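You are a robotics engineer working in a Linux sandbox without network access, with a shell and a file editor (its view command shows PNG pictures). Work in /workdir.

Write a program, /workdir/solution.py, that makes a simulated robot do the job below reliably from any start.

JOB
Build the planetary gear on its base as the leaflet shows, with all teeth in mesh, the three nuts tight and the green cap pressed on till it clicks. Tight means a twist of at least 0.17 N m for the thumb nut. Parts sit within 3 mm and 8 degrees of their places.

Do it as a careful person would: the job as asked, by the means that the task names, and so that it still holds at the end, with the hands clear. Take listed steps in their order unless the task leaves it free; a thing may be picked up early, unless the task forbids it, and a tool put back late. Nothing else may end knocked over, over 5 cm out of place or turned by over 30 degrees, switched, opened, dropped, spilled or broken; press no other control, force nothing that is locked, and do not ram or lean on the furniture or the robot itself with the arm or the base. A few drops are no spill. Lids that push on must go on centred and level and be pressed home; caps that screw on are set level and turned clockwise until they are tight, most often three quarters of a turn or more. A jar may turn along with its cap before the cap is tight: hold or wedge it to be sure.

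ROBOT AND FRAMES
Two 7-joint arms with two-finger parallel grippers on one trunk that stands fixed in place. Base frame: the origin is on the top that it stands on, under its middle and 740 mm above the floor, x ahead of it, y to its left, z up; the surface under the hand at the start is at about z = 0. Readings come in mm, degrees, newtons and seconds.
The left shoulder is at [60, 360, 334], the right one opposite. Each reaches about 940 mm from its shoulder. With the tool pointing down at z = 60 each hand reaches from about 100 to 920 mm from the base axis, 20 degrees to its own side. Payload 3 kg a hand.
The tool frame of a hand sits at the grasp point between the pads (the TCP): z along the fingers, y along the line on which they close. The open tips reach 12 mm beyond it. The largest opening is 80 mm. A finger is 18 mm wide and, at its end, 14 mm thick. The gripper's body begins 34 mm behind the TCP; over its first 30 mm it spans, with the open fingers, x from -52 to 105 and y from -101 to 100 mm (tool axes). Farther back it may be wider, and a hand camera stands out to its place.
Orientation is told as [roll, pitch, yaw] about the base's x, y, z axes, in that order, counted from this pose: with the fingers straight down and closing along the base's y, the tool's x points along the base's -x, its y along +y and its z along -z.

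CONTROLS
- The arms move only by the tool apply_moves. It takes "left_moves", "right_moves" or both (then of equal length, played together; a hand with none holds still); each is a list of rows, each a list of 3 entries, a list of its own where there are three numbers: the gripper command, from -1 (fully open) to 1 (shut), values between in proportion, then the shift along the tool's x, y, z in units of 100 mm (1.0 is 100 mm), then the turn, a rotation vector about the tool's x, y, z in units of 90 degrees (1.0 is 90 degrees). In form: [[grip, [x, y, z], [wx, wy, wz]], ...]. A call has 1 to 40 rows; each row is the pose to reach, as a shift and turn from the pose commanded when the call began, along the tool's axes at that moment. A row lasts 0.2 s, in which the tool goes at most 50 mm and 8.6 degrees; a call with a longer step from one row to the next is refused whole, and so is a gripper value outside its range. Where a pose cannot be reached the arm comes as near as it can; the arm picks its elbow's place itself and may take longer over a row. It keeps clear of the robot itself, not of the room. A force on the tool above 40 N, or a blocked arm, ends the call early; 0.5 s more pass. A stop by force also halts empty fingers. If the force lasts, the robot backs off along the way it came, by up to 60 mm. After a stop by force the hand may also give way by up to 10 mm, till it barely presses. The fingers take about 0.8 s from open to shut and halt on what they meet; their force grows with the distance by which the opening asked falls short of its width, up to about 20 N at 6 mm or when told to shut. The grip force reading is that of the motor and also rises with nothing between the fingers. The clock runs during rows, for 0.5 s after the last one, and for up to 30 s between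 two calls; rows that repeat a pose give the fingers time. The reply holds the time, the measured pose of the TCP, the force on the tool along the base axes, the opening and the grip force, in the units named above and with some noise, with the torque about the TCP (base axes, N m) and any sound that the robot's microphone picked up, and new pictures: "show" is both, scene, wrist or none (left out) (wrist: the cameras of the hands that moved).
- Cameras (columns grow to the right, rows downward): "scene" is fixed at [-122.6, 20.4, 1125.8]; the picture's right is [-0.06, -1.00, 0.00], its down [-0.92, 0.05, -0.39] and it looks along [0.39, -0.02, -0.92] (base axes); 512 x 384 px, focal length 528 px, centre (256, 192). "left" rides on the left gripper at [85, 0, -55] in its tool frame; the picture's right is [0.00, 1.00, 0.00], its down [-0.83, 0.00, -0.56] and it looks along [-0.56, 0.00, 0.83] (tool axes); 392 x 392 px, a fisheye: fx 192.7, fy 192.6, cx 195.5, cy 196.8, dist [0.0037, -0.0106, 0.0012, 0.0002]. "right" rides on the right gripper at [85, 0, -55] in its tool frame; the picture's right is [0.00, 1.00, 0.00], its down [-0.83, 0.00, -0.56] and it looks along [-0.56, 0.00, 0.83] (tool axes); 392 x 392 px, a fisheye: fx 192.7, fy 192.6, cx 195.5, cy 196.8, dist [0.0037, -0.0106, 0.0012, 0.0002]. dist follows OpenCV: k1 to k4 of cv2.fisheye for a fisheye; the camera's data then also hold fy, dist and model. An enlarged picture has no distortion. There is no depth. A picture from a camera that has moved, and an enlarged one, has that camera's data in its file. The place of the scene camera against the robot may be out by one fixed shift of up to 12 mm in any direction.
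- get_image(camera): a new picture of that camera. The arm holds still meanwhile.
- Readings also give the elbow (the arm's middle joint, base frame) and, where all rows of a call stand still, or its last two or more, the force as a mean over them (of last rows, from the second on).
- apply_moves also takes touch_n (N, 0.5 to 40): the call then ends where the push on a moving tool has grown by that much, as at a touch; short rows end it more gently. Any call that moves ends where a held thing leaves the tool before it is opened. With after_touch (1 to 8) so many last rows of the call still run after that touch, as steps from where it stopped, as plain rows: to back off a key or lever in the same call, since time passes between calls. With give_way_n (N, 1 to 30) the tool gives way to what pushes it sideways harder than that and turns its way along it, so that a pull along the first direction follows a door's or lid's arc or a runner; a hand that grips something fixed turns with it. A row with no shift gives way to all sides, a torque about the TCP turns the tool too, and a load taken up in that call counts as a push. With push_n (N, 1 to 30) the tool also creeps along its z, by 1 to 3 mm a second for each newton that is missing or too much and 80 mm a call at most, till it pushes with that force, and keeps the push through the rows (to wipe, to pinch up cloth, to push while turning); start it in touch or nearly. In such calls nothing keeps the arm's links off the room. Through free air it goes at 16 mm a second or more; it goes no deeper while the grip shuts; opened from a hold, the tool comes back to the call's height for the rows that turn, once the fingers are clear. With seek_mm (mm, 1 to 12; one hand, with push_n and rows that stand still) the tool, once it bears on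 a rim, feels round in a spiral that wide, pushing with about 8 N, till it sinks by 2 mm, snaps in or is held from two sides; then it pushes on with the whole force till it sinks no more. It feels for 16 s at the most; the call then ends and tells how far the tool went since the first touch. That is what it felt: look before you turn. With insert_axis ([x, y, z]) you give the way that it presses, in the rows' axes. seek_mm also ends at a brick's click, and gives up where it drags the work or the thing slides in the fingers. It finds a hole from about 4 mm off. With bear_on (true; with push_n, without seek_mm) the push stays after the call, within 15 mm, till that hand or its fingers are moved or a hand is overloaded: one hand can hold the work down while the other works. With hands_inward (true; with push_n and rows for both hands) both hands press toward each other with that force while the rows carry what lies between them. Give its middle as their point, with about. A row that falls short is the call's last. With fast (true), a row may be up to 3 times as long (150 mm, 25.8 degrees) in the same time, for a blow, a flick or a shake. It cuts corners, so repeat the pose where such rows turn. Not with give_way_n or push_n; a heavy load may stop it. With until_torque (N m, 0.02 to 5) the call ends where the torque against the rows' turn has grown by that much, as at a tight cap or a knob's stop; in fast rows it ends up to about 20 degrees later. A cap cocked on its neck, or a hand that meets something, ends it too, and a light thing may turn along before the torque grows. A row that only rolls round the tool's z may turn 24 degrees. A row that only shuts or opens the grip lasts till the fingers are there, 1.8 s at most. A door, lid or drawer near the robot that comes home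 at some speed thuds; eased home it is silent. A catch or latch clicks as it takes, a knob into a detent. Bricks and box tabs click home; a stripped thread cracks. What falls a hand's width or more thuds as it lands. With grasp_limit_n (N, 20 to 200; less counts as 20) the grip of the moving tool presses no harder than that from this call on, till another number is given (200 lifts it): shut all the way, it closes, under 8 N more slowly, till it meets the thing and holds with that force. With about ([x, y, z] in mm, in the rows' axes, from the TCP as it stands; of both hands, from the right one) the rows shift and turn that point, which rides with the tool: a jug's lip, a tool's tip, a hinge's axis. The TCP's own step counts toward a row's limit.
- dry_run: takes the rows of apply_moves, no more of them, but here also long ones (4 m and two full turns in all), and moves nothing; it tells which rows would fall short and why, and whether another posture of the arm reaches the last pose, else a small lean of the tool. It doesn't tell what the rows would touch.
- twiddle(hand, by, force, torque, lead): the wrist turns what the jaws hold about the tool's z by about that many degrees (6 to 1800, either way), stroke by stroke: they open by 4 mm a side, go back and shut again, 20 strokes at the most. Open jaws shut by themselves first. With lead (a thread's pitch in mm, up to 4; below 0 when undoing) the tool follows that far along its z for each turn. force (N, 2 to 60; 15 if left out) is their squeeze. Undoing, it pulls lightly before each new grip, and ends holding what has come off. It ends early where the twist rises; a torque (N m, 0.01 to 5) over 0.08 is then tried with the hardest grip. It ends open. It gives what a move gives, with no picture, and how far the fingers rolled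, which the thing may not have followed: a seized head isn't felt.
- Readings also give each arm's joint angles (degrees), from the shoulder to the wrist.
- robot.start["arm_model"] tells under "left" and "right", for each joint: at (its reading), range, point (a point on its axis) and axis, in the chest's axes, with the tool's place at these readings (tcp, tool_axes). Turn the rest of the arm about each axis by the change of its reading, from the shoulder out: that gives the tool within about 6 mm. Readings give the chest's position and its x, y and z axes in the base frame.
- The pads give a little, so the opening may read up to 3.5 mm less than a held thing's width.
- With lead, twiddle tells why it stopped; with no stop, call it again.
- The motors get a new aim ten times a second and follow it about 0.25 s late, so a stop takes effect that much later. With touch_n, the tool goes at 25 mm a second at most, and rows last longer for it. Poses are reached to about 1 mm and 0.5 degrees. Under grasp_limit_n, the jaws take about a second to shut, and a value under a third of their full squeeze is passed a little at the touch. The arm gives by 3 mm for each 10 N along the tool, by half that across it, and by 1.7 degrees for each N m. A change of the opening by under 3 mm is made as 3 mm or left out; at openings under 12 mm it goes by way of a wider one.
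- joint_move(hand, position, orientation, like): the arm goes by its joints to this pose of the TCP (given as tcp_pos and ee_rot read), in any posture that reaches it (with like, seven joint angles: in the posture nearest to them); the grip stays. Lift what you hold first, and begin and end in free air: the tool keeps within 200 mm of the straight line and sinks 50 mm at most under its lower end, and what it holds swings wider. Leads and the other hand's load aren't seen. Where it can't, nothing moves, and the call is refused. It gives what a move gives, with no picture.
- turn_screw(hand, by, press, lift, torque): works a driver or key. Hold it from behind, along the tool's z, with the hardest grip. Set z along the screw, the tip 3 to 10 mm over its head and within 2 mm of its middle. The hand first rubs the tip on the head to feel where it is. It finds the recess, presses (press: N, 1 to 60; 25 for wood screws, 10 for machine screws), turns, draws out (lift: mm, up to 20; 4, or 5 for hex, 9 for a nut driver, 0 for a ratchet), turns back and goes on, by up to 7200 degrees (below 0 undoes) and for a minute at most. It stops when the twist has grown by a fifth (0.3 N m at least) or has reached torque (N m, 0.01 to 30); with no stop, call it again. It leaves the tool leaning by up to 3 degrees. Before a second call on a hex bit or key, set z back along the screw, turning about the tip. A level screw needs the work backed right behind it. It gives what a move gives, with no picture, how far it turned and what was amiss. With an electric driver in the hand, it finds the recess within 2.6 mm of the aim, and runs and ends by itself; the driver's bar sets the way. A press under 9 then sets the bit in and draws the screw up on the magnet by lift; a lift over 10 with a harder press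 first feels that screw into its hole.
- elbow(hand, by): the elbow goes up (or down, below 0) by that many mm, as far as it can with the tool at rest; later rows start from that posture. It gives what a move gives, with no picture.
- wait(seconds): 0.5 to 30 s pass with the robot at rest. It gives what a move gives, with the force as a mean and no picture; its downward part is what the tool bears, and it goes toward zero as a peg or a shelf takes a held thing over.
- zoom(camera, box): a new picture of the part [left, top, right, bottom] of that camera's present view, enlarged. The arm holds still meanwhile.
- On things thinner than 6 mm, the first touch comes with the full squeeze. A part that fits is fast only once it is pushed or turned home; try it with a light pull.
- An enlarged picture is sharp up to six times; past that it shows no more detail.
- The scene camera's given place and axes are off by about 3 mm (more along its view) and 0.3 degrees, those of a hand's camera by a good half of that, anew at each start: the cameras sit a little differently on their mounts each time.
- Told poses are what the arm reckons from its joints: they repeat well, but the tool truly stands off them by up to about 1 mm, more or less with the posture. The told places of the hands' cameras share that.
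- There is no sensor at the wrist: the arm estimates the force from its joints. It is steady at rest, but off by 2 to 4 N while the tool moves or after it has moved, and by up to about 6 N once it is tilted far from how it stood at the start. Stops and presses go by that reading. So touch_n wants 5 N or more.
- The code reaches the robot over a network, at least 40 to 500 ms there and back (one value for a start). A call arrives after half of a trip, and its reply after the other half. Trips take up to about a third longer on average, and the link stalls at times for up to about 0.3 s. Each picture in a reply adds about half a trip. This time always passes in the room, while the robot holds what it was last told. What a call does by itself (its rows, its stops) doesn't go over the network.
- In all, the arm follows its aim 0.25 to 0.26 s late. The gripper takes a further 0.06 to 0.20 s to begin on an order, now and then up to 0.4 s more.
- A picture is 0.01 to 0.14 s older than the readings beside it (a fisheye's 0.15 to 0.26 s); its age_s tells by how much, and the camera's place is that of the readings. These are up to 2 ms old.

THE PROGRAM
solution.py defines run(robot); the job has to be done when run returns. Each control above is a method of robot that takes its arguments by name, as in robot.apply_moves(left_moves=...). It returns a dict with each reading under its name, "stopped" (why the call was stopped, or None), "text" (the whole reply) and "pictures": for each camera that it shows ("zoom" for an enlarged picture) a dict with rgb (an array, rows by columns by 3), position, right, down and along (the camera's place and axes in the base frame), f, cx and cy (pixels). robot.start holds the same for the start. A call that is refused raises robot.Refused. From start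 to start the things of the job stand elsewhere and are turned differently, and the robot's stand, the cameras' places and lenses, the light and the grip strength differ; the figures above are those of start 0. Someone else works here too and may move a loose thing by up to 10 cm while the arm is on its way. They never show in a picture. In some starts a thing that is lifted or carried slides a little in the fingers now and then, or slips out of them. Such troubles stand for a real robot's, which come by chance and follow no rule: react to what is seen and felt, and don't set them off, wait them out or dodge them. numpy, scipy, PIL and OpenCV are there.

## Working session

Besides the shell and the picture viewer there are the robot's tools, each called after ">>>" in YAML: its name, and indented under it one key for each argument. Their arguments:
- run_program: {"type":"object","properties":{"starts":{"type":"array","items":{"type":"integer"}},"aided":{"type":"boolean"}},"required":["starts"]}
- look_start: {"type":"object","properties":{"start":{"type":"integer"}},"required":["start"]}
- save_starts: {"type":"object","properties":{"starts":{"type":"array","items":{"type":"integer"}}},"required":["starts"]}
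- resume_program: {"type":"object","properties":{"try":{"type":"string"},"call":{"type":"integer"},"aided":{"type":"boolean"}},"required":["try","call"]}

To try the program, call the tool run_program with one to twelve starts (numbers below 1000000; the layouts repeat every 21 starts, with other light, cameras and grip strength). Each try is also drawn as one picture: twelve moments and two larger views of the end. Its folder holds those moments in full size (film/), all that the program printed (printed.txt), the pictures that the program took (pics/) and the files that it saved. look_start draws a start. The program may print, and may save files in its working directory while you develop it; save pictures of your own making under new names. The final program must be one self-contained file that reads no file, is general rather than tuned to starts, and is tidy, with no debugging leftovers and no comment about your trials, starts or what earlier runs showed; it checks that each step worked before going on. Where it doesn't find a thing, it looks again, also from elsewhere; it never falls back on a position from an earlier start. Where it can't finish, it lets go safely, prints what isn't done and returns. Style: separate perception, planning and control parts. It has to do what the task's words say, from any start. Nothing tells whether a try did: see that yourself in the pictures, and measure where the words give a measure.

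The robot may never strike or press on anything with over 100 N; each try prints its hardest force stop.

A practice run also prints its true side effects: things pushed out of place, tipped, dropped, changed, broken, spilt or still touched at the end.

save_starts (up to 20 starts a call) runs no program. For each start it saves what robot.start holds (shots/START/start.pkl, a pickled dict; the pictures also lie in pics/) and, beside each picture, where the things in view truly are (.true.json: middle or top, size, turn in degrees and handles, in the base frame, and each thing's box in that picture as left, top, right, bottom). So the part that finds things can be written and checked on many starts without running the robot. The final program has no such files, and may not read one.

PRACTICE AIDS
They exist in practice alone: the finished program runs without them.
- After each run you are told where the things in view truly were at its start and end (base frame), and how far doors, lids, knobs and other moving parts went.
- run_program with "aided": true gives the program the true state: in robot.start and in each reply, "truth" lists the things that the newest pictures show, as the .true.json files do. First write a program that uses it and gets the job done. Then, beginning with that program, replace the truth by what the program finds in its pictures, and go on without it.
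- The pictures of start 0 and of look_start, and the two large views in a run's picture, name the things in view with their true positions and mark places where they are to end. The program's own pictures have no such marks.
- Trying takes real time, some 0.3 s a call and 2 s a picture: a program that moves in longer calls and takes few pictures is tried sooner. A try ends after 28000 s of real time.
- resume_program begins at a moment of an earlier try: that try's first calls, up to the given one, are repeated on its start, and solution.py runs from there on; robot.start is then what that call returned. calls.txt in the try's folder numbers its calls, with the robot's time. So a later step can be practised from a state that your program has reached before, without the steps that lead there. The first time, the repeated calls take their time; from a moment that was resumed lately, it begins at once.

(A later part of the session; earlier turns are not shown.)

```bash
cd /workdir/dev; cat p4_plan.py p5_arm.py
```

```text
# =============================================================================
# Planning: the gear
# =============================================================================

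class Slot:
    """A part's place in the gear, in the base's frame.
    entry: height above its seat at which the part first meets others; on: the slots that centre it;
    meshes: (slot, ratio) pairs that tell how far it must turn when those are turned."""

    def __init__(self, name, kind, height, entry, yaw=0.0, offset=(0, 0, 0), on=(), meshes=()):
        self.name, self.kind, self.entry, self.on, self.meshes = name, kind, entry, on, meshes
        self.pose = Pose.upright(offset, yaw).raised(height)


def leaflet_steps():
    """The leaflet's steps; each is a list of slots that may be filled in any order."""
    steps, sun = [[Slot("bush", "bush", PLATE_TOP, 14.0)]], None
    for stage, level in ((1, PLATE_TOP), (2, PLATE_TOP + STAGE_HEIGHT)):
        below = [sun] if sun else []
        carrier = Slot(f"carrier {stage}", "carrier", level + 9, 5.0, 60, on=below, meshes=[(s, 1) for s in below])
        ring = Slot(f"ring {stage}", "ring", level, POST_TOP - level)
        planets = [Slot(f"planet {stage}{letter}", "planet", level + 14.5, 16.5, angle + 15, polar(PIN_CIRCLE, angle),
                        [carrier], [(carrier, -2)]) for letter, angle in zip("abc", (60, 180, 300))]
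        sun = Slot(f"sun {stage}", "sun", level + 14, 10.0, on=[carrier],
                   meshes=[(carrier, 2)] + [(planet, -1 / 3) for planet in planets])
        steps += [[carrier], [ring], planets, [sun]]
    bridge = Slot("bridge", "bridge", 62.0, POST_TOP - 62.0)
    nuts = [Slot(f"nut {letter}", "nut", 77.0, POST_TOP - 77.0, offset=polar(POST_CIRCLE, angle))
            for letter, angle in zip("abc", (0, 120, 240))]
    wheel = Slot("wheel", "wheel", 71.0, 6.0, 30, on=[sun, bridge], meshes=[(sun, 1)])
    return steps + [[bridge], nuts, [wheel], [Slot("cap", "cap", 93.7, 5.3, on=[wheel])]]


class Table:
    """What is known of the things on the table."""

    BACKLASH = {"planet": 2.0, "sun": 2.0}

    def __init__(self, shoulders):
        self.columns = [Body(COLUMN, Pose.upright(p * [1, 1, 0])) for p in [*shoulders, np.zeros(3)]]
        self.base = self.leaflet = None
        self.loose, self.built = [], {}

    def things(self, but=None):
        """All that the hands must keep off."""
        known = [self.base, self.leaflet, *self.loose, *self.built.values()]
        return [body for body in known if body is not None and body is not but]

    def wanted(self):
        """How many parts of each kind are not built in yet."""
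        return {kind: count - sum(slot.kind == kind for slot in self.built) for kind, count in COUNT.items()}

    def turn_of(self, slot):
        """How far the slot's part is turned from where the leaflet has it."""
        return wrap(self.built[slot].pose.yaw - self.base.pose.yaw - slot.pose.yaw, PERIOD.get(slot.kind, 1e-9))

    def goal(self, slot):
        """Where the slot's part must go, given how the parts that it sits on and meshes with really lie."""
        pose = self.base.pose @ slot.pose
        position = np.mean([self.built[on].pose.p + about_z(self.turn_of(on)) @ (pose.p - (self.base.pose @ on.pose).p)
                            for on in slot.on] or [pose.p], axis=0)
        turn = sum(ratio * self.turn_of(other) for other, ratio in slot.meshes)
        backlash = self.BACKLASH.get(slot.kind, 0.0)
        return Pose.upright(position, pose.yaw + turn - np.clip(turn, -backlash, backlash))

    def axis(self):
        """A point on the axis that the rings give the gear."""
        return np.mean([part.pose.p for part in self.built.values() if part.kind == "ring"] or [self.base.pose.p], axis=0)

    def level(self, stand=None):
        """Sets the gear upright, at stand if given, with its parts at their known heights."""
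        fitted = self.base.pose
        self.base.pose = stand or Pose.upright([*fitted.apply([0, 0, 40])[:2], fitted.p[2]], fitted.yaw)
        for slot, part in self.built.items():
            local = fitted.inverse() @ part.pose
            part.pose = self.base.pose @ Pose.upright([*local.p[:2], slot.pose.p[2]], local.yaw)


# =============================================================================
# Planning: grips and routes
# =============================================================================

ROUND_GRIPS = {    # width, height of the finger tips above the part's foot
    "bush": (28.0, 2.2), "planet": (18.0, 12.3), "sun": (24.0, 12.0), "nut": (24.5, 5.0), "wheel": (51.8, 17.5),
    "cap": (21.6, 7.5)}
GRIP_ROOM, RELEASE_ROOM = 15.0, 7.0    # how much wider than a part the fingers open


class Grip:
    """The tool's pose in a part's frame, and the width of what the fingers hold."""

    def __init__(self, place, yaw, width, tips, lean=0.0, by_corner=False):
        turn = about_z(yaw) @ rotation([0, lean, 0]) @ DOWN
        tip = turn @ [-9.0 * by_corner, 0, TIP]
        self.pose, self.width, self.lean = Pose(turn, place + tips * UPRIGHT - tip), width, lean

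    def opening(self, room):
        return min(80.0, self.width + room)


def building_grips(kind):
    """Grips by which a part can be put into the gear."""
    if kind == "carrier":    # across two of its pins
        return [Grip(polar(PIN_CIRCLE / 2, a), a + flip, 70.4, 11.0) for a in (60, 180, 300) for flip in (0, 180)]
    if kind == "ring":       # by its wall, between the lugs
        return [Grip(polar(59.2, a), a + flip, 13.5, 15.0 - lean / 6, lean)
                for a in range(5, 360, 10) if 20 < a % 120 < 100 for flip in (90, 270) for lean in (0, 10, 20, 30)]
    if kind == "bridge":     # across an arm, near the middle
        return [Grip(polar(34.0, a), a + flip, 16.1, 9.0) for a in (0, 120, 240) for flip in (0, 180)]
    if kind == "sun":        # by two flats of its hexagon
        return [Grip(np.zeros(3), a, 15.0, 20.8) for a in range(30, 360, 60)]
    return [Grip(np.zeros(3), a, *ROUND_GRIPS[kind]) for a in range(0, 360, 10)]


def leaning_grips(kind):
    """Grips for a part that lies too near the arm's foot, or the gear, for an upright hand."""
    if kind not in ROUND_GRIPS:
        return []
    return [Grip(np.zeros(3), yaw, *ROUND_GRIPS[kind], lean, by_corner=True)
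            for lean in (12, 20, 28, 36, 44, 51, 57) for yaw in range(0, 360, 10)]


def surface_of(bodies):
    return np.vstack([body.surface for body in bodies] + [np.zeros((0, 3))])


def load_box(part, tool):
    local = tool.inverse().apply(part.surface)
    return np.r_[local[:, 0].min(), local[:, 0].max(), local[:, 1].min(), local[:, 1].max(), local[:, 2].max() + 5]


def lowest(tool, boxes):
    return tool.apply(np.vstack([boxes[:, [i, j, 4]] for i in (0, 1) for j in (2, 3)]))[:, 2].min()


def clearance(tool, boxes, points, upward=1.0):
    """Least gap from the hand's boxes to the points and the table; gaps along the tool count upward times."""
    local = (points - tool.p) @ tool.R
    x, y, z = local[(np.abs(local[:, :2]).max(1, initial=0) < 190) & (local[:, 2] < boxes[:, 4].max() + 30)].T[..., None]
    gaps = np.max([boxes[:, 0] - x, x - boxes[:, 1], boxes[:, 2] - y, y - boxes[:, 3], upward * (z - boxes[:, 4])], 0)
    return float(gaps.min(initial=upward * lowest(tool, boxes)))


class Reach:
    """Where an arm works well, in polar terms around its shoulder."""

    def __init__(self, shoulder):
        self.shoulder, self.sign = shoulder * [1, 1, 0], np.sign(shoulder[1])

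    def split(self, tool):
        """Distance and bearing from the shoulder, height, the wrist's turn, and the tool's lean (3 numbers)."""
        offset, upright = tool.p - self.shoulder, Pose(tool.R @ DOWN, tool.p)
        wrist = wrap(upright.yaw - bearing(offset) + 45 * self.sign) - 45 * self.sign
        lean = Rotation.from_matrix(about_z(-upright.yaw) @ upright.R).as_rotvec(degrees=True)
        return np.r_[norm(offset[:2]), bearing(offset), offset[2], wrist, lean]

    def join(self, terms):
        distance, heading, height, wrist = terms[:4]
        return Pose(about_z(heading + wrist) @ rotation(terms[4:]) @ DOWN,
                    self.shoulder + polar(distance, heading) + height * UPRIGHT)

    def strain(self, tool):
        """How awkward the pose is for the arm; infinite where it is out of reach."""
        distance, heading, _, wrist = self.split(tool)[:4]
        outward, sideways, up = about_z(-heading) @ -tool.R[:, 2]
        inward, aside = math.degrees(math.atan2(outward, up)), math.degrees(math.asin(sideways))
        spare = inward - np.interp(distance, [110, 140, 180, 230, 275, 330, 500], [56, 48, 30, 15, 0, -18, -45])
        stretch = distance + 250 * outward
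        off_trunk = np.interp(distance, [520, 680], [78, 68]) + self.sign * heading
        roll = -self.sign * wrist
        if spare < 0 or stretch > 740 or off_trunk < 0 or abs(aside) > 30 or not -100 < roll < 185:
            return math.inf
        return (max(0.0, 18 - spare) / 5 + max(0.0, stretch - 520) / 50 + max(0.0, 15 - off_trunk) / 5
                + ((roll - 15) / 110) ** 2 + math.hypot(inward, 1.5 * aside) / 8)

    def between(self, start, goal, step, turn):
        """Terms of poses from start to goal, round the shoulder, about step (mm) and turn (degrees) apart."""
        first, last = self.split(start), self.split(goal)
        count = max(start.apart(goal)[0] / step, max(abs(last - first)[3], start.apart(goal)[1]) / turn)
        return np.linspace(first, last, 2 + int(count))

    def raised_clear(self, terms, boxes, points):
        """The terms, raised to a gentle arch on which the boxes keep clear of the points."""
        heights = []
        for row in terms:
            tool = self.join(row)
            tool = tool.raised(max(0.0, 30 - lowest(tool, boxes)))
            while clearance(tool, boxes, points) < 14 and tool.p[2] < 330:
                tool = tool.raised(4.0)
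            heights.append(tool.p[2])
        steps = np.abs(np.subtract.outer(np.arange(len(terms)), np.arange(len(terms))))
        heights = (heights - 22.0 * np.maximum(steps - 1, 0)).max(1)
        arch = np.minimum(np.maximum.accumulate(heights), np.maximum.accumulate(heights[::-1])[::-1])
        return np.c_[terms[:, :2], arch, terms[:, 3:]]

    def route(self, start, goal, boxes, points, loaded):
        """Legs from start to goal: up, round the shoulder, and down. A load goes the lowest of a few ways."""
        terms, bows = self.between(start, goal, 20, 8), [0.0]
        if loaded:
            terms[1:-1, 2], bows = terms[:, 2].min(), np.array([0.0, -0.12, 0.12, -0.25]) * start.apart(goal)[0]
        ways = []
        for bow in bows:
            bowed = terms[:, 0] + bow * np.sin(np.linspace(0, np.pi, len(terms)))
            distances = np.clip(bowed, np.minimum(terms[:, 0], 340), np.maximum(terms[:, 0], 540))
            way = self.raised_clear(np.c_[distances, terms[:, 1:]], boxes, points)
            ways.append((way[:, 2].mean() + abs(bow) / 50, [self.join(row) for row in way]))
        across = min(ways, key=lambda way: way[0])[1]
        return [[across[0]], across[1:], [goal]]


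class Plan:
    """Take part with grip, by the arm on side, and put it at goal: into slot, or else down on the table."""

    def __init__(self, cost, side, part, grip, goal, slot=None):
        self.cost, self.side, self.part, self.grip, self.goal, self.slot = cost, side, part, grip, goal, slot
        self.grasp, self.release = part.pose @ grip.pose, goal @ grip.pose


class Planner:
    """Finds ways to fill slots, the easiest first."""

    def __init__(self, table, reaches):
        self.table, self.reaches = table, reaches

    def effort(self, side, tool, opening, points, least):
        """Cost of having the hand there: the arm's strain, and more the tighter the room is."""
        strain = self.reaches[side].strain(tool)
        if strain == math.inf:
            return strain
        room = clearance(tool, hand_boxes(opening), points, upward=4.0)
        return strain + 25 / min(room, 20) if room >= least else math.inf

    def obstacles(self, around, but=None):
        points = surface_of(self.table.things(but) + self.table.columns)
        return points[np.linalg.norm(points[:, :2] - around[:2], axis=1) < 280]

    def pickups(self, side, part, grips, instead=None):
        points = self.obstacles(part.pose.p, but=instead or part)
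        costs = [self.effort(side, part.pose @ grip.pose, grip.opening(GRIP_ROOM), points, 3.0) for grip in grips]
        return [(cost, grip) for cost, grip in zip(costs, grips) if cost < math.inf]

    def seatings(self, side, slots, grips):
        """For each grip, the (cost, goal, slot) at which the hand can let go of the part."""
        points = self.obstacles(self.table.base.pose.p)
        known, found = {}, {grip: [] for grip in grips}
        for slot in slots:
            goal = self.table.goal(slot)
            for turn, grip in itertools.product(range(0, 360, PERIOD.get(slot.kind, 10)), grips):
                turned = goal.turned(turn)
                tool = turned @ grip.pose
                key = (slot, *np.round(np.r_[tool.p, 50 * tool.R[:, 0]], 1))
                if key not in known:
                    known[key] = self.effort(side, tool, grip.opening(RELEASE_ROOM), points, 3.0)
                if known[key] < math.inf:
                    found[grip].append((known[key], turned, slot))
        return found

    def direct(self, slots, parts, sides):
        """Plans that take one of the parts straight to one of the slots."""
        grips, plans = building_grips(slots[0].kind), []
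        for side in sides:
            seatings = self.seatings(side, slots, grips)
            for part in parts:
                for cost, grip in self.pickups(side, part, grips):
                    options = [(more + abs(wrap(goal.yaw - part.pose.yaw)) / 200, goal, slot)
                               for more, goal, slot in seatings[grip]]
                    for more, goal, slot in sorted(options, key=lambda option: option[0])[:3]:
                        plans.append(Plan(cost + more, side, part, grip, goal, slot))
        return sorted(plans, key=lambda plan: plan.cost)

    def free_spots(self, part):
        """Places on the table with room for the part and the fingers around it."""
        middle = self.table.base.pose.p[1]
        spots = np.array(list(itertools.product(np.arange(200, 580, 20.0), middle + np.arange(-520, 521, 20.0), [0.0])))
        points = surface_of(self.table.things(but=part) + self.table.columns)[::5, :2]
        room = part.shape.radius + 28
        return [spot for spot in spots if np.linalg.norm(points - spot[:2], axis=1).min() > room]

    def relays(self, slots, parts, sides):
        """Plans that set a part down where an arm can take it to one of the slots."""
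        grips, plans = building_grips(slots[0].kind), []
        usable = {side: [grip for grip, seats in self.seatings(side, slots, grips).items() if seats]
                  for side in self.reaches}
        for part, side in itertools.product(parts, sides):
            shoulder = self.reaches[side].shoulder
            pickups = self.pickups(side, part, grips + leaning_grips(part.kind))
            pickups = sorted(pickups, key=lambda pickup: pickup[0])[:12]
            spots = [spot for spot in self.free_spots(part) if pickups and 310 < norm(spot - shoulder) < 640
                     and any(usable[taker] and 320 < norm(spot - reach.shoulder) < 620
                             for taker, reach in self.reaches.items())]
            enough = len(plans) + 20
            for spot in sorted(spots, key=lambda spot: norm(spot - part.pose.p))[:60]:
                swing = bearing(spot - shoulder) - bearing(part.pose.p - shoulder)
                moved = Part(part.kind, Pose.upright(spot, part.pose.yaw + swing))
                onward = [cost for taker in self.reaches for cost, _ in self.pickups(taker, moved, usable[taker], part)]
                if onward:
                    down = {grip: cost for cost, grip in self.pickups(side, moved, [g for _, g in pickups], part)}
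                    plans += [Plan(cost + (down[grip] + min(onward)) / 3, side, part, grip, moved.pose)
                              for cost, grip in pickups if grip in down]
                if len(plans) >= enough:
                    break
        return sorted(plans, key=lambda plan: plan.cost)


# =============================================================================
# Control
# =============================================================================

class Trouble(Exception):
    """A step did not go as planned."""


def tool_pose(reply, side):
    turn = Rotation.from_euler("xyz", reply[f"{side}_ee_rot"], degrees=True).as_matrix()
    return Pose(turn @ DOWN, reply[f"{side}_tcp_pos"])


def camera_pose(picture):
    axes = np.array([picture["right"], picture["down"], picture["along"]]).T
    return Pose(Rotation.from_matrix(axes).as_matrix(), picture["position"])


def eased(strides, ramp):
    """Shares of a way that is so many full strides long; the first and last ramp strides are shorter."""
    count = math.ceil(strides) + ramp
    lengths = np.minimum(1.0, np.minimum(np.arange(1, count + 1), np.arange(count, 0, -1)) / (ramp + 1))
    return np.cumsum(lengths) / lengths.sum()


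def paced(waypoints, step, turn):
    """Poses along the waypoints, at most step (mm) and turn (degrees) apart, that start and end gently."""
    efforts = [max(np.divide(a.apart(b), (step, turn))) for a, b in zip(waypoints, waypoints[1:])]
    marks = np.r_[0.0, np.cumsum(efforts)]
    if marks[-1] < 0.01:
        return []
    places = np.interp(eased(marks[-1], 2 if step > 8 else 0) * marks[-1], marks, np.arange(len(marks)))
    index = np.minimum(places.astype(int), len(efforts) - 1)
    return [waypoints[i].toward(waypoints[i + 1], place - i) for i, place in zip(index, places)]


class Camera:
    """A hand's camera. Its place on the hand is calibrated on the open finger pads."""

    def __init__(self, robot, side):
        self.robot, self.side = robot, side
        self.sample = robot.start["pictures"][side]
        told = tool_pose(robot.start, side).inverse() @ camera_pose(self.sample)
        pads = Body(PadOutline(), Pose.upright(np.zeros(3)))
        view = View(self.sample, told)
        search(view, [pads], [], grid(0.7, *5.0 * np.eye(3)), [np.eye(3)], 0.4)
        refine(view, [Freedom([pads], [3, 3, 3, 0, 0, 0], pads.pose)], reaches=(1.0, 0.8, 0.6, 0.6))
        self.mount = told.shifted(-pads.pose.p)

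    def look(self, tool, points=None):
        """A picture with the tool at that pose, enlarged around the points if given."""
        box = None if points is None else self.box_around(tool, points)
        if box is None:
            picture = self.robot.get_image(camera=self.side)["pictures"][self.side]
        else:
            picture = self.robot.zoom(camera=self.side, box=box)["pictures"]["zoom"]
        return View(picture, tool @ self.mount)

    def box_around(self, tool, points):
        """The part of the fisheye picture whose enlargement shows the points; None if they fill too much of it."""
        view = View(self.sample, tool @ self.mount)
        local = view.pose.inverse().apply(points)
        slopes = local[:, :2] / np.maximum(local[:, 2:], 1.0)
        middle, half = (slopes.min(0) + slopes.max(0)) / 2, max(np.ptp(slopes, axis=0).max() / 2, 0.2)
        if half > 0.85:
            return None
        corners = middle + half * np.array([[-1, -1], [1, -1], [-1, 1], [1, 1]])
        (a, b, c, d) = view.project(view.pose.apply(np.c_[corners, np.ones(4)]))
        box = [max(a[0], c[0]), max(a[1], b[1]), min(b[0], d[0]), min(c[1], d[1])]
        return [int(edge) for edge in np.clip(np.round(box), 0, view.rgb.shape[0])]


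class Arm:
    """An arm with its gripper. aim is the pose last commanded, tool the pose last measured."""

    def __init__(self, robot, side):
        self.robot, self.side = robot, side
        self.camera = Camera(robot, side)
        self.model = robot.start["arm_model"][side]
        self.reach = Reach(np.array(robot.start["chest position"]) + self.model["point"][0])
        self.grip, self.heard = -1.0, ""
        self.read(robot.start)
        self.aim = self.tool

    def read(self, reply):
        self.tool, self.opening = tool_pose(reply, self.side), reply[f"{self.side}_opening"]
        self.joints = reply[f"{self.side}_joint angles"]
        self.heard += str(reply.get("heard", ""))
        return reply["stopped"]

    def rows(self, poses):
        rows, turn = [], np.zeros(3)
        for step in (self.aim.inverse() @ pose for pose in poses):
            short = Rotation.from_matrix(step.R).as_rotvec(degrees=True)
            turn = min(short, short - 360 * short / max(norm(short), 1e-9), key=lambda way: norm(way - turn))
            rows.append([self.grip, (step.p / 100).tolist(), (turn / 90).tolist()])
        return {f"{self.side}_moves": rows}

    def play(self, poses, most=160, **options):
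        """Goes through the poses, turning by at most so many degrees a call; returns why it was stopped, or None."""
        while poses:
            count = next((n for n, pose in enumerate(poses) if n == 40 or self.aim.apart(pose)[1] > most), len(poses))
            try:
                stopped = self.read(self.robot.apply_moves(**self.rows(poses[:count]), **options))
            except self.robot.Refused as refusal:
                raise Trouble(f"a move was refused: {refusal}") from None
            self.aim, poses = poses[count - 1], poses[count:]
            if stopped or self.aim.apart(self.tool)[0] > 8:
                self.aim = self.tool
                return stopped or "fell short"
        return None

    def travel(self, legs, step=44.0, turn=7.8, rest=0):
        """Goes along the legs through free air, and then rests for that many rows."""
        poses, start = [], self.aim
        for leg in legs:
            poses += paced([start] + leg, step, turn)
            start = leg[-1]
        stopped = self.play(poses + [start] * rest)
        if stopped:
            raise Trouble(f"the {self.side} arm was stopped: {stopped}")

    def glide(self, goal, step=6.0):
        """A short, slow move through free air; the next move makes up for a part of its error."""
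        self.travel([[goal]], step, step / 2)
        self.aim = self.aim.toward(self.tool, 0.4)

    def feel(self, goal, step, force=8.0):
        """Moves toward the goal until the tool meets something; returns whether it did."""
        start, way = self.aim, goal.p - self.aim.p
        if not self.play(paced([start, goal], step, 2.0), touch_n=force):
            return False
        self.aim = start.toward(goal, (self.tool.p - start.p) @ way / (way @ way))
        return True

    def seek(self, width, force):
        """Feels round in a spiral for the way in."""
        self.play([self.aim] * 2, push_n=force, seek_mm=width)
        self.aim = self.tool

    def press(self, force):
        """Pushes along the tool with that force, and comes away again."""
        self.play([self.aim] * 15, push_n=force)
        self.play(paced([self.aim, self.aim.shifted(-30 * self.aim.R[:, 2])], 10.0, 1.0))
        self.aim = self.tool

    def reaches(self, poses):
        """Whether the arm could go through the poses."""
        way = [self.reach.join(terms) for start, goal in zip([self.aim] + poses, poses)
               for terms in self.reach.between(start, goal, 120, 40)[1:]]
        return "fall short" not in self.robot.dry_run(**self.rows(way))["text"]

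    def open_to(self, opening):
        self.grip = 1 - opening / 40
        self.play([self.aim])

    def shut(self):
        self.grip = 1.0
        self.play([self.aim, self.aim])

    def holds(self, width):
        return width - 4.5 < self.opening < width + 2.5

    def look(self, points=None):
        return self.camera.look(self.tool, points)

    def fingers(self):
        return finger_body(self.tool, self.opening)

    def roll_room(self):
        """How far the wrist can roll the tool back (below 0) and on about its z."""
        sense = np.sign(np.dot(self.model["axis"][6], self.model["tool_axes"][2]))
        return np.sort(sense * (np.array(self.model["range"][6]) - self.joints[6])) + [14, -14]

    def roll(self, angle, pace=22.0, sink=0.0, **options):
        """Sets the fingers, sinks, and rolls about the tool's z by pace degrees a row; returns why it was stopped."""
        start = self.aim.shifted(sink * self.aim.R[:, 2])
        angles = np.r_[0.0, angle * eased(abs(angle) / pace, 2)]
        return self.play([self.aim] + [start @ Pose.upright(np.zeros(3), angle) for angle in angles], 360, **options)
```

```bash
cd /workdir/dev; cat p6_job.py; cat dbg.py; cat env.py; cat lg.sh; cat build.py
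```

```text
# =============================================================================
# The job
# =============================================================================

def overlook(x, y, z, lean=20.0, yaw=0.0):
    """A tool pose from which the hand's camera looks down at the table."""
    return Pose(about_z(yaw) @ rotation([0, lean, 0]) @ DOWN, [x, y, z])


def spread(points, margin):
    """The points, shifted by margin to each side."""
    return np.vstack([points + polar(margin, angle) for angle in range(0, 360, 45)])


class Job:
    SIGN = {"left": 1, "right": -1}
    TRIES = 5
    FIRMLY_HELD = ("bush", "ring", "carrier", "bridge", "wheel")    # these may feel for their way in
    NUT_PITCH, NUT_TORQUE = 1.0, 0.17
    NUT_RUN = 6.5 * 360    # a nut is down after six turns

    def __init__(self, robot):
        self.arms = {side: Arm(robot, side) for side in self.SIGN}
        self.table = Table([arm.reach.shoulder for arm in self.arms.values()])
        self.planner = Planner(self.table, {side: arm.reach for side, arm in self.arms.items()})
        self.steps = leaflet_steps()
        self.parked, self.doubts = set(), []
        self.stand = None   # the base's pose as last seen from above
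        self.held = None    # (arm, part, grip, the part's pose in the tool's frame)

    # --- getting about ---

    def go(self, arm, goal):
        """Takes the hand, with what it holds, to the goal on a safe route."""
        boxes, load = hand_boxes(max(arm.opening, 40 * (1 - arm.grip))), None
        if self.held and self.held[0] is arm:
            _, load, _, in_tool = self.held
            load.pose = arm.aim @ in_tool
            boxes = np.vstack([boxes, load_box(load, arm.aim)])
        self.parked.discard(arm.side)
        arm.travel(arm.reach.route(arm.aim, goal, boxes, surface_of(self.table.things(but=load)), bool(load)), rest=1)

    def park(self, arm):
        if arm.side not in self.parked:
            if arm.aim.p[2] < 200:
                self.go(arm, arm.aim.raised(200 - arm.aim.p[2]))
            self.go(arm, arm.reach.join([400, 45 * self.SIGN[arm.side], 300, 0, 0, 0, 0]))
            self.parked.add(arm.side)

    def use(self, side):
        """The arm on that side, with the other one out of its way."""
        for arm in self.arms.values():
            if arm.side != side:
                self.park(arm)
        return self.arms[side]

    # --- looking for things ---

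    def overhead(self, arm):
        return Overhead(arm.look(), self.table.columns + [arm.fingers()])

    def survey(self):
        """Finds the base, the leaflet and all loose parts; looks from more places while some are missing."""
        table, overheads = self.table, []
        for arm in sorted(self.arms.values(), key=lambda arm: self.SIGN[arm.side] * arm.aim.p[1]):
            arm.grip = -1.0
            if not table.leaflet:
                self.go(arm, arm.aim.raised(max(0.0, 330 - arm.aim.p[2])))
            self.go(arm, overlook(430, 300 * self.SIGN[arm.side], 330))
        overheads += [self.overhead(arm) for arm in self.arms.values()]
        for side, viewpoint in self.more_viewpoints():
            table.base = table.base or find_base(overheads)
            table.leaflet = table.leaflet or find_leaflet(overheads)
            if table.base and table.leaflet:
                table.loose = find_parts(overheads, table.base, [table.leaflet, *table.built.values()], table.wanted())
                if len(table.loose) == sum(table.wanted().values()):
                    return
            if viewpoint is not None:
                arm = self.use(side)
                self.go(arm, viewpoint)
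                overheads.append(self.overhead(arm))
        if not table.base:
            raise Trouble("the base is not to be seen")

    def more_viewpoints(self):
        middle = self.table.base.pose.p[1] if self.table.base else 0.0
        for x, aside, z in ((430, 120, 210), (450, 420, 220), (380, 60, 260)):
            for side, sign in self.SIGN.items():
                yield side, overlook(x, middle + sign * aside, z)
        yield None, None

    def sight(self, arm, plan):
        """Takes a close look at a loose part, from as nearly straight above it as there is room for."""
        part, points = plan.part, surface_of(self.table.things() + self.table.columns)
        hover = self.hover(plan)
        for shift in (85, 65, 45, 25) if plan.grip.lean == 0 else ():
            pose = hover.shifted(-shift * hover.R[:, 0]).raised(15)
            if arm.reach.strain(pose) < 8 and clearance(pose, hand_boxes(80), points) > 18 and arm.reaches([pose]):
                hover = pose
                break
        self.go(arm, hover)
        others = [arm.fingers(), self.table.base] + [p for p in self.table.loose if p is not part]
        if locate_loose(arm.look(spread(part.surface, 14)), part, others) < 0.5:
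            raise Trouble(f"the {part.kind} is not where it was")

    def inspect(self, arm):
        """Looks at the whole gear from above; returns the supports of its parts."""
        table = self.table
        poses = [Pose(about_z(yaw) @ DOWN, table.base.pose.p + polar(45, yaw) + 150 * UPRIGHT) for yaw in range(0, 360, 10)]
        poses.sort(key=lambda pose: arm.reach.strain(pose) + abs(arm.reach.split(pose) - arm.reach.split(arm.aim))[3] / 60)
        self.go(arm, next((pose for pose in poses[:18:3] if arm.reaches([pose])), poses[0]))
        table.level(self.stand)
        view = arm.look(spread(table.base.pose.p + 35 * UPRIGHT, 88))
        support = locate_gear(view, table.base, table.built.values(), self.blockers(arm), 2.5 if self.stand else 7.0)
        table.level()
        self.stand = table.base.pose.raised(BASE_FEET - table.base.pose.p[2])
        return support

    def carried(self):
        arm, part, _, in_tool = self.held
        part.pose = arm.tool @ in_tool
        return part

    def blockers(self, arm):
        """What may hide the gear from the arm's camera."""
        if self.held:
            self.carried()
        return [arm.fingers()] + [part for part in self.table.loose if norm(part.pose.p - self.table.base.pose.p) < 220]

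    # --- taking and placing ---

    def choose(self, slots, parts, sides, near=None):
        """The easiest plan that the arm can really follow: straight into the gear, or else by way of the table."""
        for find in (self.planner.direct, self.planner.relays):
            plans, refused = find(slots, parts, sides), []
            if near:
                plans.sort(key=lambda plan: plan.cost + near.apart(plan.grasp)[1] / 15)
            for plan in plans:
                if len(refused) == 14:
                    break
                if any(pose.apart(bad)[0] < 20 and pose.apart(bad)[1] < 7 and side == plan.side
                       for side, bad in refused for pose in (plan.grasp, plan.release)):
                    continue
                arm = self.use(plan.side)
                if not arm.reaches([self.hover(plan), plan.grasp, plan.grasp.raised(40)]):
                    refused.append((plan.side, plan.grasp))
                elif not arm.reaches([self.hover(plan), plan.release.raised(60), plan.release]):
                    refused.append((plan.side, plan.release))
                else:
                    return plan
        return None

    @staticmethod
    def hover(plan):
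        return plan.grasp.shifted(-(85 if plan.part.shape.radius > 60 else 50) * plan.grasp.R[:, 2])

    def fetch(self, slots):
        """Picks up a part for one of the slots; returns the plan for it."""
        kind = slots[0].kind
        for _ in range(4):
            plan = self.choose(slots, [part for part in self.table.loose if part.kind == kind], self.arms)
            if not plan:
                raise Trouble(f"no {kind} is within reach")
            arm = self.use(plan.side)
            arm.grip = 1 - plan.grip.opening(GRIP_ROOM) / 40
            self.sight(arm, plan)
            plan = self.choose(slots, [plan.part], [arm.side], near=arm.aim)
            if plan:
                self.grasp(arm, plan)
                return plan
        raise Trouble(f"there is no room to grip a {kind}")

    def grasp(self, arm, plan):
        part, grip = plan.part, plan.grip
        arm.grip = 1 - grip.opening(GRIP_ROOM) / 40
        above = plan.grasp.shifted(-(part.shape.height + 8) * plan.grasp.R[:, 2])
        self.go(arm, above.shifted(-10 * above.R[:, 2]))
        arm.glide(above)
        if arm.feel(plan.grasp, 5.0) and arm.tool.apart(plan.grasp)[0] > 1.5:
            raise Trouble(f"the fingers met something above the {part.kind}")
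        arm.shut()
        if not arm.holds(grip.width):
            raise Trouble(f"the fingers missed the {part.kind}")
        in_tool = arm.tool.inverse() @ part.pose
        self.held = (arm, part, grip, in_tool.shifted([0, grip.pose.inverse().p[1] - in_tool.p[1], 0]))

    def let_go(self, rise):
        arm, _, grip, _ = self.held
        arm.open_to(grip.opening(RELEASE_ROOM))
        self.held = None
        arm.travel([[arm.aim.shifted(-rise * arm.aim.R[:, 2])]], 16.0)

    def check_hold(self):
        arm, part, grip, _ = self.held
        if not arm.holds(grip.width):
            raise Trouble(f"the {part.kind} slipped out of the fingers")

    def set_down(self, goal):
        """Puts the held part down on the table."""
        arm, part, _, in_tool = self.held
        release = goal @ in_tool.inverse()
        self.go(arm, release.raised(30))
        self.check_hold()
        arm.feel(release.raised(-1.0), 4.0, 6.0)
        if arm.tool.p[2] > release.p[2] + 7:
            raise Trouble(f"something is in the way under the {part.kind}")
        part.pose = goal
        self.let_go(45.0)

    def line_up(self, plan):
        """Looks at the held part over its slot; returns the tool's pose with the part seated."""
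        arm, part, grip, in_tool = self.held
        table = self.table
        table.level(self.stand)
        goal = self.turned_like(plan)
        over = (goal @ in_tool.inverse()).raised(plan.slot.entry + (12 if part.shape.radius > 60 else 16))
        if norm((over.p - arm.aim.p)[:2]) > 6:
            self.go(arm, over.raised(5))
        arm.glide(over)
        self.check_hold()
        view = arm.look(np.vstack([spread(self.carried().surface, 7), spread(goal.p, 32)]))
        blockers = self.blockers(arm)
        support, slid = locate_held(view, part, arm.tool, [arm.fingers()])
        if support < 0.4:
            raise Trouble(f"the {part.kind} sits askew in the fingers")
        locate_gear(view, table.base, table.built.values(), blockers)
        table.level()
        seen = arm.tool.inverse() @ part.pose
        if slid:
            self.held = (arm, part, grip, seen)
        return self.turned_like(plan) @ seen.inverse(), seen

    def turned_like(self, plan):
        """The slot's goal as now known, turned to the like position that the plan has chosen."""
        goal = self.table.goal(plan.slot)
        turn = plan.goal.yaw - goal.yaw
        return goal.turned(turn - wrap(turn, PERIOD.get(plan.slot.kind, 1e-9)))

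    def lower(self, arm, seat, entry, seek):
        """Lowers the held part toward its seat; returns how far short of it the part stopped."""
        arm.glide(seat.raised(entry + 6))
        arm.glide(seat.raised(entry + 2), 2.0)
        depth = min(entry, 5.0)
        if arm.feel(seat.raised(entry - depth), 1.2, 5.0):
            if seek and arm.tool.p[2] > seat.p[2] + max(entry - 3.5, 2.6):
                arm.seek(2.5, 4.0)
        elif entry > depth:
            arm.feel(seat.raised(0.5), 4.0)
        return arm.tool.p[2] - seat.p[2]

    def insert(self, plan):
        """Seats the held part in its slot."""
        arm, slot = self.arms[plan.side], plan.slot
        for attempt, nudge in enumerate((0.0, 0.0, 1.0, -1.0)):
            seat, seen = self.line_up(plan)
            seat = seat.shifted(nudge * seat.R[:, 0])
            for turn in (0, 20, -20) if slot.kind == "wheel" else (0,):
                short = self.lower(arm, seat.turned(turn), slot.entry, attempt > 0 and slot.kind in self.FIRMLY_HELD)
                self.check_hold()
                if short < {"nut": slot.entry + 1.5, "cap": slot.entry - 2}.get(slot.kind, 2.6):
                    return seen
                arm.glide(arm.aim.raised(6))
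        raise Trouble(f"the {slot.name} does not go into its place")

    def square_up(self, arm, slot, seen):
        """Takes up the gears' play: moves a seated sun or carrier to the axis, and turns a carrier as in the leaflet."""
        seated = arm.tool @ seen
        turn = wrap((self.table.base.pose @ slot.pose).yaw - seated.yaw, PERIOD["carrier"]) * (slot.kind == "carrier")
        shift = (self.table.axis() - seated.p) * [1, 1, 0] * bool(slot.on)
        if abs(turn) > 1.5 or norm(shift) > 0.9:
            arm.glide(arm.tool.turned(turn, seated.p).shifted(shift), 3.0)

    def screw(self, arm, angle, floor):
        """Turns the nut between the fingers clockwise, with a new grip whenever the wrist runs out of room.
        The tool follows the nut down as far as floor, and slows down near the end."""
        for _ in range(14):
            stroke, arm.grip = max(0.0, min(angle, arm.roll_room()[1])), 1.0
            brisk = np.clip(angle - 250, 0, stroke)
            if not any(arm.roll(share, pace) for share, pace in ((brisk, 22.0), (stroke - brisk, 8.0)) if share > 1):
                angle -= stroke
            self.check_hold()
            arm.grip = 1 - self.held[2].opening(RELEASE_ROOM) / 40
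            sink = min(self.NUT_PITCH * stroke / 360, arm.aim.p[2] - floor)
            arm.roll(max(arm.roll_room()[0], -angle - 80), sink=sink)
            if angle < 1:
                return

    def tighten(self, arm, slot, seen):
        """Screws the held nut down till the fingers slide on it; checks its height, and the twist that it resists."""
        table, angle = self.table, self.NUT_RUN
        floor = (table.goal(slot) @ seen.inverse()).p[2] + 0.5
        bridge = next(part for part in table.built.values() if part.kind == "bridge")
        for _ in range(3):
            self.screw(arm, angle, floor)
            arm.grip = 1.0
            resists = arm.roll(70.0, 5.0, until_torque=self.NUT_TORQUE)
            self.check_hold()
            table.level(self.stand)
            view = arm.look(spread(table.goal(slot).p, 30))
            locate_gear(view, table.base, table.built.values(), self.blockers(arm))
            table.level()
            gap = height_of_nut(view, self.carried(), bridge, [arm.fingers()])
            if resists and gap < 2.0:
                return
            angle = 360 * max(gap, 1.0) / self.NUT_PITCH
        self.doubts.append(f"{slot.name} is not screwed down" if gap >= 2.0 else f"{slot.name} may not be tight")

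    def press_home(self, arm, cap):
        """Presses on the cap with the shut fingers until it clicks."""
        arm.grip = 1.0
        yaw = Pose(arm.aim.R @ DOWN, arm.aim.p).yaw
< truncated lines 314-316 >
... for _ in range(3):
            arm.glide(above)
            arm.feel(above.raised(-12), 2.0, 6.0)
            arm.press(29.0)
            if "snap" in arm.heard or "click" in arm.heard:
                return
        self.doubts.append("the cap was not heard to click")

    def fill(self, slots):
        """Fills one of the slots, or brings a part for them within reach."""
        plan = self.fetch(slots)
        if not plan.slot:
            self.set_down(plan.goal)
            return
        arm, part, slot = self.arms[plan.side], plan.part, plan.slot
        arm.heard = ""
        seen = self.insert(plan)
        if slot.kind in ("carrier", "sun"):
            self.square_up(arm, slot, seen)
        if slot.kind == "nut":
            self.tighten(arm, slot, seen)
        seated = arm.tool @ seen
        part.pose = Pose.upright([*seated.p[:2], self.table.goal(slot).p[2]], seated.yaw)
        self.table.loose.remove(part)
        self.table.built[slot] = part
        self.let_go(28.0)
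        if slot.kind == "cap":
            self.press_home(arm, part)
        if slot.kind != "nut" and self.inspect(arm)[part] < 0.4:
            print(f"the {slot.name} looks out of place")

    def put_away(self):
        """Sets what the fingers still hold down on a free spot, and takes the hands up."""
        if self.held and self.held[0].holds(self.held[2].width):
            arm, part, grip, in_tool = self.held
            pose, shoulder = arm.aim @ in_tool, arm.reach.shoulder
            points = self.planner.obstacles(pose.p, but=part)
            goals = [Pose.upright(spot, pose.yaw + bearing(spot - shoulder) - bearing(pose.p - shoulder))
                     for spot in self.planner.free_spots(part) if 330 < norm(spot - shoulder) < 560]
            goals.sort(key=lambda goal: norm(goal.p - pose.p) + 100 * (norm((goal.p - pose.p)[:2]) < 50))
            self.set_down(next((goal for goal in goals if self.planner.effort(
                arm.side, goal @ in_tool.inverse(), grip.opening(RELEASE_ROOM), points, 3.0) < math.inf), goals[0]))
        self.held = None
        for arm in self.arms.values():
            if arm.aim.p[2] < 190:
                arm.open_to(min(80.0, arm.opening + RELEASE_ROOM))
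                self.go(arm, arm.aim.raised(200 - arm.aim.p[2]))

    def recover(self):
        """Frees the hands and looks at everything anew."""
        self.put_away()
        self.survey()

    def build(self):
        for step in self.steps:
            troubles, upset = 0, False
            while slots := [slot for slot in step if slot not in self.table.built]:
                try:
                    if upset:
                        self.recover()
                    upset = False
                    if not self.stand:
                        self.inspect(self.use("left" if self.table.base.pose.p[1] > -30 else "right"))
                    self.fill(slots)
                except Trouble as trouble:
                    print(f"Trouble: {trouble}.")
                    troubles, upset = troubles + 1, True
                    if troubles == self.TRIES:
                        raise

    def withdraw(self):
        for action in [self.put_away] + [partial(self.park, arm) for arm in self.arms.values()]:
            try:
                action()
            except Trouble as trouble:
                print(f"Trouble while withdrawing: {trouble}.")


def run(robot):
    job = Job(robot)
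    try:
        job.survey()
        job.build()
    except Trouble as trouble:
        missing = [slot.name for step in job.steps for slot in step if slot not in job.table.built]
        job.doubts.append(f"stopped because {trouble}; not built in: {', '.join(missing)}")
    job.withdraw()
    print("Not done: " + "; ".join(job.doubts) + "." if job.doubts else "The gear is built.")


# ---- development wrapper ----
import pickle as _pk, traceback as _tb, time as _time
np.set_printoptions(precision=2, suppress=True, linewidth=170)
_LOG = open('log.txt', 'w', buffering=1)
_S = {'n': 0, 't': 0.0, 'k': 0, 'job': None}
def _log(*a): print(f"[{_S['n']} {_S['t']:.0f}]", *a, file=_LOG)
_print = print
def print(*a, **k):
    if 'file' in k: return _print(*a, **k)
    _print(f"[{_S['n']} {_S['t']:.0f}]", *a); _print('PRINT', *a, file=_LOG)
class _Proxy:
    def __init__(s, r): s._r = r; s.start = r.start; s.Refused = r.Refused
    def __getattr__(s, name):
        f = getattr(s._r, name)
        def call(**kw):
            _S['n'] += 1
            r = f(**kw)
            if r.get('time'): _S['t'] = r['time']
            side = kw.get('hand') or ('left' if 'left_moves' in kw else 'right' if 'right_moves' in kw else None)
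            o = {k: v for k, v in kw.items() if not k.endswith('_moves')}
            if name == 'dry_run':
                if 'fall short' in r['text']: _log('  dry', side, r['text'][:260].replace('\n', ' '))
            elif side:
                extra = [l for l in r['text'].split('\n') if not l.startswith(('left_', 'right_', 'time', 'chest', 'left joints', 'right joints', 'stopped'))]
                _log(' ', name[:5], side[0], len(kw.get(side + '_moves', [])), o or '', r[side + '_tcp_pos'], r[side + '_ee_rot'], 'F', r[side + '_ft_force'], 'T', r[side + '_torque'], 'o', r[side + '_opening'], 'q', [round(q) for q in r[side + '_joint angles']], (r['stopped'] or '')[:70 if 'touch_n' in kw else 200], ' | '.join(extra)[:400])
            else: _log(' ', name, o)
            return r
        return call
def _P(p): return (p.R.copy(), p.p.copy())
def _pose_text(p): return f"{p.p} yaw {p.yaw:.1f} tilt {p.tilt:.1f}"
def _kind(b): return getattr(b, 'kind', None)
def _shot(name, view, before, bodies, others):
    _S['k'] += 1
    tag = f"L{_S['n']:04d}_{name}"
    pic = dict(rgb=view.rgb, f=view.focal[0], fy=view.focal[1], cx=view.centre[0] + .5, cy=view.centre[1] + .5, dist=view.distortion, model='fisheye' if view.distortion is not None else None)
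    _pk.dump(dict(pic=pic, pose=_P(view.pose), before=before, after=[(b.kind, _P(b.pose)) for b in bodies], fingers=_S.get('fingers')), open(tag + '.pkl', 'wb'))
    k = 2
    im = cv2.resize((255 * (view.rgb / 255.) ** .75).astype(np.uint8), None, fx=k, fy=k, interpolation=cv2.INTER_CUBIC)
    for i, b in enumerate(bodies):
        for x, y in view.project(b.pose.apply(visible_edges(view, b, list(bodies) + list(others))[0])):
            cv2.circle(im, (int(((x + .5) * k - .5) * 8), int(((y + .5) * k - .5) * 8)), 7, ((0, 255, 0), (255, 0, 255), (0, 255, 255))[i % 3], -1, cv2.LINE_AA, 3)
    cv2.putText(im, tag, (5, 22), 0, .7, (255, 255, 255), 2)
    cv2.imwrite(tag + '.jpg', im[..., ::-1], [cv2.IMWRITE_JPEG_QUALITY, 88])
def _wrap(cls, name):
    def deco(g):
        f = getattr(cls, name)
        setattr(cls, name, lambda *a, **k: g(f, *a, **k))
    return deco
@_wrap(Camera, 'look')
def _(f, self, *a, **k):
    view = f(self, *a, **k); _S['view'] = view; arm = _S['job'].arms[self.side]
    _S['fingers'] = (_P(arm.tool), arm.opening)
    return view
@_wrap(Job, 'overhead')
def _(f, self, arm):
    r = f(self, arm); _shot('survey', _S['view'], [], [], []); return r
@_wrap(Job, 'survey')
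def _(f, self):
    f(self); t = self.table
    _log('SURVEY base', _pose_text(t.base.pose), 'leaflet', t.leaflet and t.leaflet.pose.p, [(p.kind, p.pose.p[:2].round().tolist(), round(p.pose.yaw)) for p in t.loose])
_ll = locate_loose
def locate_loose(view, part, others, *a, **k):
    before = [(b.kind, _P(b.pose)) for b in [part] + [o for o in others if _kind(o)]]; old = part.pose
    r = _ll(view, part, others, *a, **k)
    _log('SIGHT', part.kind, f'support {r:.2f}', _pose_text(part.pose), 'moved', part.pose.p - old.p)
    _shot('sight_' + part.kind, view, before, [part], others); return r
_lh = locate_held
def locate_held(view, part, tool, others):
    old = tool.inverse() @ part.pose; _S['heldbefore'] = (part.kind, _P(part.pose))
    r = _lh(view, part, tool, others); d = tool.inverse() @ part.pose
    _log('   HELD', part.kind, f'{r[0]:.2f}', 'SLID' if r[1] else '', 'shift', d.p - old.p, 'turn', Rotation.from_matrix(d.R @ old.R.T).as_rotvec(degrees=True))
    _S['heldpart'] = part
    return r
_lg = locate_gear
def locate_gear(view, base, built, others, *a, **k):
    t = _S['job'].table; bodies = [base] + list(built); old = {b: b.pose for b in bodies}; t0 = _time.process_time()
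    support = _lg(view, base, built, others, *a, **k); part = _S.pop('heldpart', None)
    _log('GEAR', f'cpu {_time.process_time() - t0:.1f} base {support[base]:.2f}', base.pose.p, f'yaw {base.pose.yaw:.2f} tilt {base.pose.tilt:.2f}', 'moved', base.pose.p - old[base].p)
    text = []
    for slot, p in t.built.items():
        if support[p] > 0:
            loc = (base.pose.inverse() @ p.pose).p - slot.pose.p
            text.append(f"{slot.name.replace('planet ', 'p')} {support[p]:.2f} ({loc[0]:.1f},{loc[1]:.1f}) {t.turn_of(slot):.1f}")
    if text: _log('      ', ' | '.join(text))
    before = [(b.kind, _P(old[b])) for b in bodies] + ([_S['heldbefore']] if part else [])
    _shot(('held_' + part.kind) if part else 'check', view, before, bodies + ([part] if part else []), others)
    return support
@_wrap(Job, 'choose')
def _(f, self, *a, **k):
    p = f(self, *a, **k)
    if p:
        R = self.arms[p.side].reach
        _log('PLAN', p.slot.name if p.slot else 'relay ' + p.part.kind, p.side, f'cost {p.cost:.1f} lean {p.grip.lean}', p.grasp.p, R.split(p.grasp)[:4].round(), '->', p.release.p, R.split(p.release)[:4].round())
    else: _log('PLAN none')
    return p
@_wrap(Job, 'lower')
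def _(f, self, arm, seat, *a, **k):
    _log('SEAT', seat.p, Rotation.from_matrix(seat.R @ DOWN).as_euler('xyz', degrees=True))
    r = f(self, arm, seat, *a, **k); _log('LOWER short', np.round(r, 2), 'off', arm.tool.p - seat.p); return r
def _dump(job):
    t = job.table
    held = job.held and (job.held[0].side, t.loose.index(job.held[1]), (_P(job.held[2].pose), job.held[2].width, job.held[2].lean), _P(job.held[3]))
    _pk.dump(dict(n=_S['n'], arms={s: dict(aim=_P(a.aim), tool=_P(a.tool), grip=a.grip, opening=a.opening, model=a.model, joints=a.joints, mount=_P(a.camera.mount), sample=dict(a.camera.sample), shoulder=a.reach.shoulder) for s, a in job.arms.items()},
                  base=_P(t.base.pose), leaflet=t.leaflet and _P(t.leaflet.pose), loose=[(p.kind, _P(p.pose)) for p in t.loose], built={s.name: _P(p.pose) for s, p in t.built.items()}, parked=job.parked, stands={'a': _P(job.stand)}, held=held),
             open(f"S{_S['n']:04d}.pkl", 'wb'))
@_wrap(Job, 'fill')
def _(f, self, slots):
    _dump(self); _log('=== FILL', [s.name for s in slots])
    if STOP_AT and slots[0].name.startswith(STOP_AT): raise SystemExit
    f(self, slots)
def _restore(robot, path):
    d = _pk.load(open(path, 'rb')); job = Job.__new__(Job); job.arms = {}; _S['n'] = d['n']
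    for s, a in d['arms'].items():
        arm = job.arms[s] = Arm.__new__(Arm); cam = arm.camera = Camera.__new__(Camera)
        arm.robot = cam.robot = robot; arm.side = cam.side = s
        arm.aim, arm.tool, arm.grip, arm.opening, arm.reach = Pose(*a['aim']), Pose(*a['tool']), a['grip'], a['opening'], Reach(a['shoulder'])
        cam.mount, cam.sample = Pose(*a['mount']), a['sample']
        arm.model = a.get('model') or _pk.load(open('/workdir/shots/9/start.pkl', 'rb'))['arm_model'][s]; arm.joints = robot.start[s + '_joint angles']; arm.heard = ''
    _A = Arm; globals()['Arm'] = lambda r, s: job.arms[s]
    job.__init__(robot); globals()['Arm'] = _A
    t = job.table; t.base = Part('base', Pose(*d['base'])); t.leaflet = Body(LEAFLET, Pose(*d['leaflet']))
    t.loose = [Part(k, Pose(*p)) for k, p in d['loose']]
    names = {s.name: s for step in job.steps for s in step}
    t.built = {names[n]: Part(names[n].kind, Pose(*p)) for n, p in d['built'].items()}
    job.parked, job.stand = d['parked'], Pose(*list(d['stands'].values())[0]); job.stand.p[2] = 2.0
    return job
@_wrap(Job, '__init__')
def _(f, self, robot):
    _S['job'] = self; f(self, robot)
    _log('MOUNT', {s: a.camera.mount.p for s, a in self.arms.items()})
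_run = run
def run(robot):
    robot = _Proxy(robot)
    try:
        if RESUME:
            job = _restore(robot, RESUME)
            if 'experiment' in globals(): experiment(job, robot)
            else: job.build(); job.withdraw()
        else: _run(robot)
    except SystemExit: print('stopped for practice')
    except Exception: print(_tb.format_exc())
import os,pickle,glob,time,sys
for f in sorted(glob.glob('/workdir/dev/p[0-9]*.py')): exec(compile(open(f).read(),f,'exec'))
from PIL import Image
def sheet(ims,cols,name='m1'):
    h=max(i.shape[0] for i in ims); w=max(i.shape[1] for i in ims)
    rows=-(-len(ims)//cols); S=np.zeros((rows*h,cols*w,3),np.uint8)
    for k,i in enumerate(ims): S[k//cols*h:k//cols*h+i.shape[0],k%cols*w:k%cols*w+i.shape[1]]=i if i.ndim==3 else i[...,None]
    Image.fromarray(S).save(f'/workdir/pics/{name}.png')
def campose(p):
    M=np.array([p['right'],p['down'],p['along']]).T; u,_,v=np.linalg.svd(M); return Pose(u@v,p['position'])
def overlay(v,items,k=2,gamma=.7):
    im=cv2.resize((255*(v.rgb/255.)**gamma).astype(np.uint8),None,fx=k,fy=k,interpolation=cv2.INTER_CUBIC)
    for px,col in items:
        for x,y in px: cv2.circle(im,(int(((x+.5)*k-.5)*8),int(((y+.5)*k-.5)*8)),6,col,-1,cv2.LINE_AA,3)
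    return im
def draw(v,bodies,others=(),k=1,cols=((0,255,0),(255,0,255),(0,255,255))):
    return overlay(v,[(v.project(b.pose.apply(visible_edges(v,b,list(bodies)+list(others))[0])),cols[i%len(cols)]) for i,b in enumerate(bodies)],k)
np.set_printoptions(precision=2,suppress=True,linewidth=150)
SH={'left':np.array([60,360,334.]),'right':np.array([60,-360,334.])}
def load_state(path):
    d=pickle.load(open(path,'rb')); T=Table(SH.values()); steps=leaflet_steps()
    T.base=Part('base',Pose(*d['base'])); T.leaflet=Body(LEAFLET,Pose(*d['leaflet'])); T.loose=[Part(k,Pose(*p)) for k,p in d['loose']]
    names={s.name:s for st in steps for s in st}
    T.built={names[n]:Part(names[n].kind,Pose(*p)) for n,p in d['built'].items()}
    return T,Planner(T,{k:Reach(v) for k,v in SH.items()}),names,steps
#!/bin/bash
# brief log: lg.sh run [from] [to]
f=$(ls -d /workdir/runs/$1*)/log.txt
awk -v a=${2:-0} -v b=${3:-99999} '{n=substr($1,2)+0; if ($1=="PRINT"||(n>=a&&n<=b)) print}' $f | grep -E "${4:-FILL|PLAN|SIGHT|HELD|GEAR|SEAT|LOWER|PRINT|stopped|push_n|twidd|dry |\|}" | cut -c1-${5:-260}
import sys,glob,argparse
ap=argparse.ArgumentParser(); ap.add_argument('--final',action='store_true'); ap.add_argument('--resume'); ap.add_argument('--stop'); ap.add_argument('--extra'); a=ap.parse_args()
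s=''.join(open(f).read() for f in sorted(glob.glob('/workdir/dev/p[0-9]*.py')))
if not a.final:
    s+=f'\nRESUME={a.resume!r}\nSTOP_AT={a.stop!r}\n'+open('/workdir/dev/dbg.py').read()
    if a.extra: s+=open(a.extra).read()
compile(s,'solution.py','exec'); open('/workdir/solution.py','w').write(s); print(len(s.splitlines()),'lines')
```

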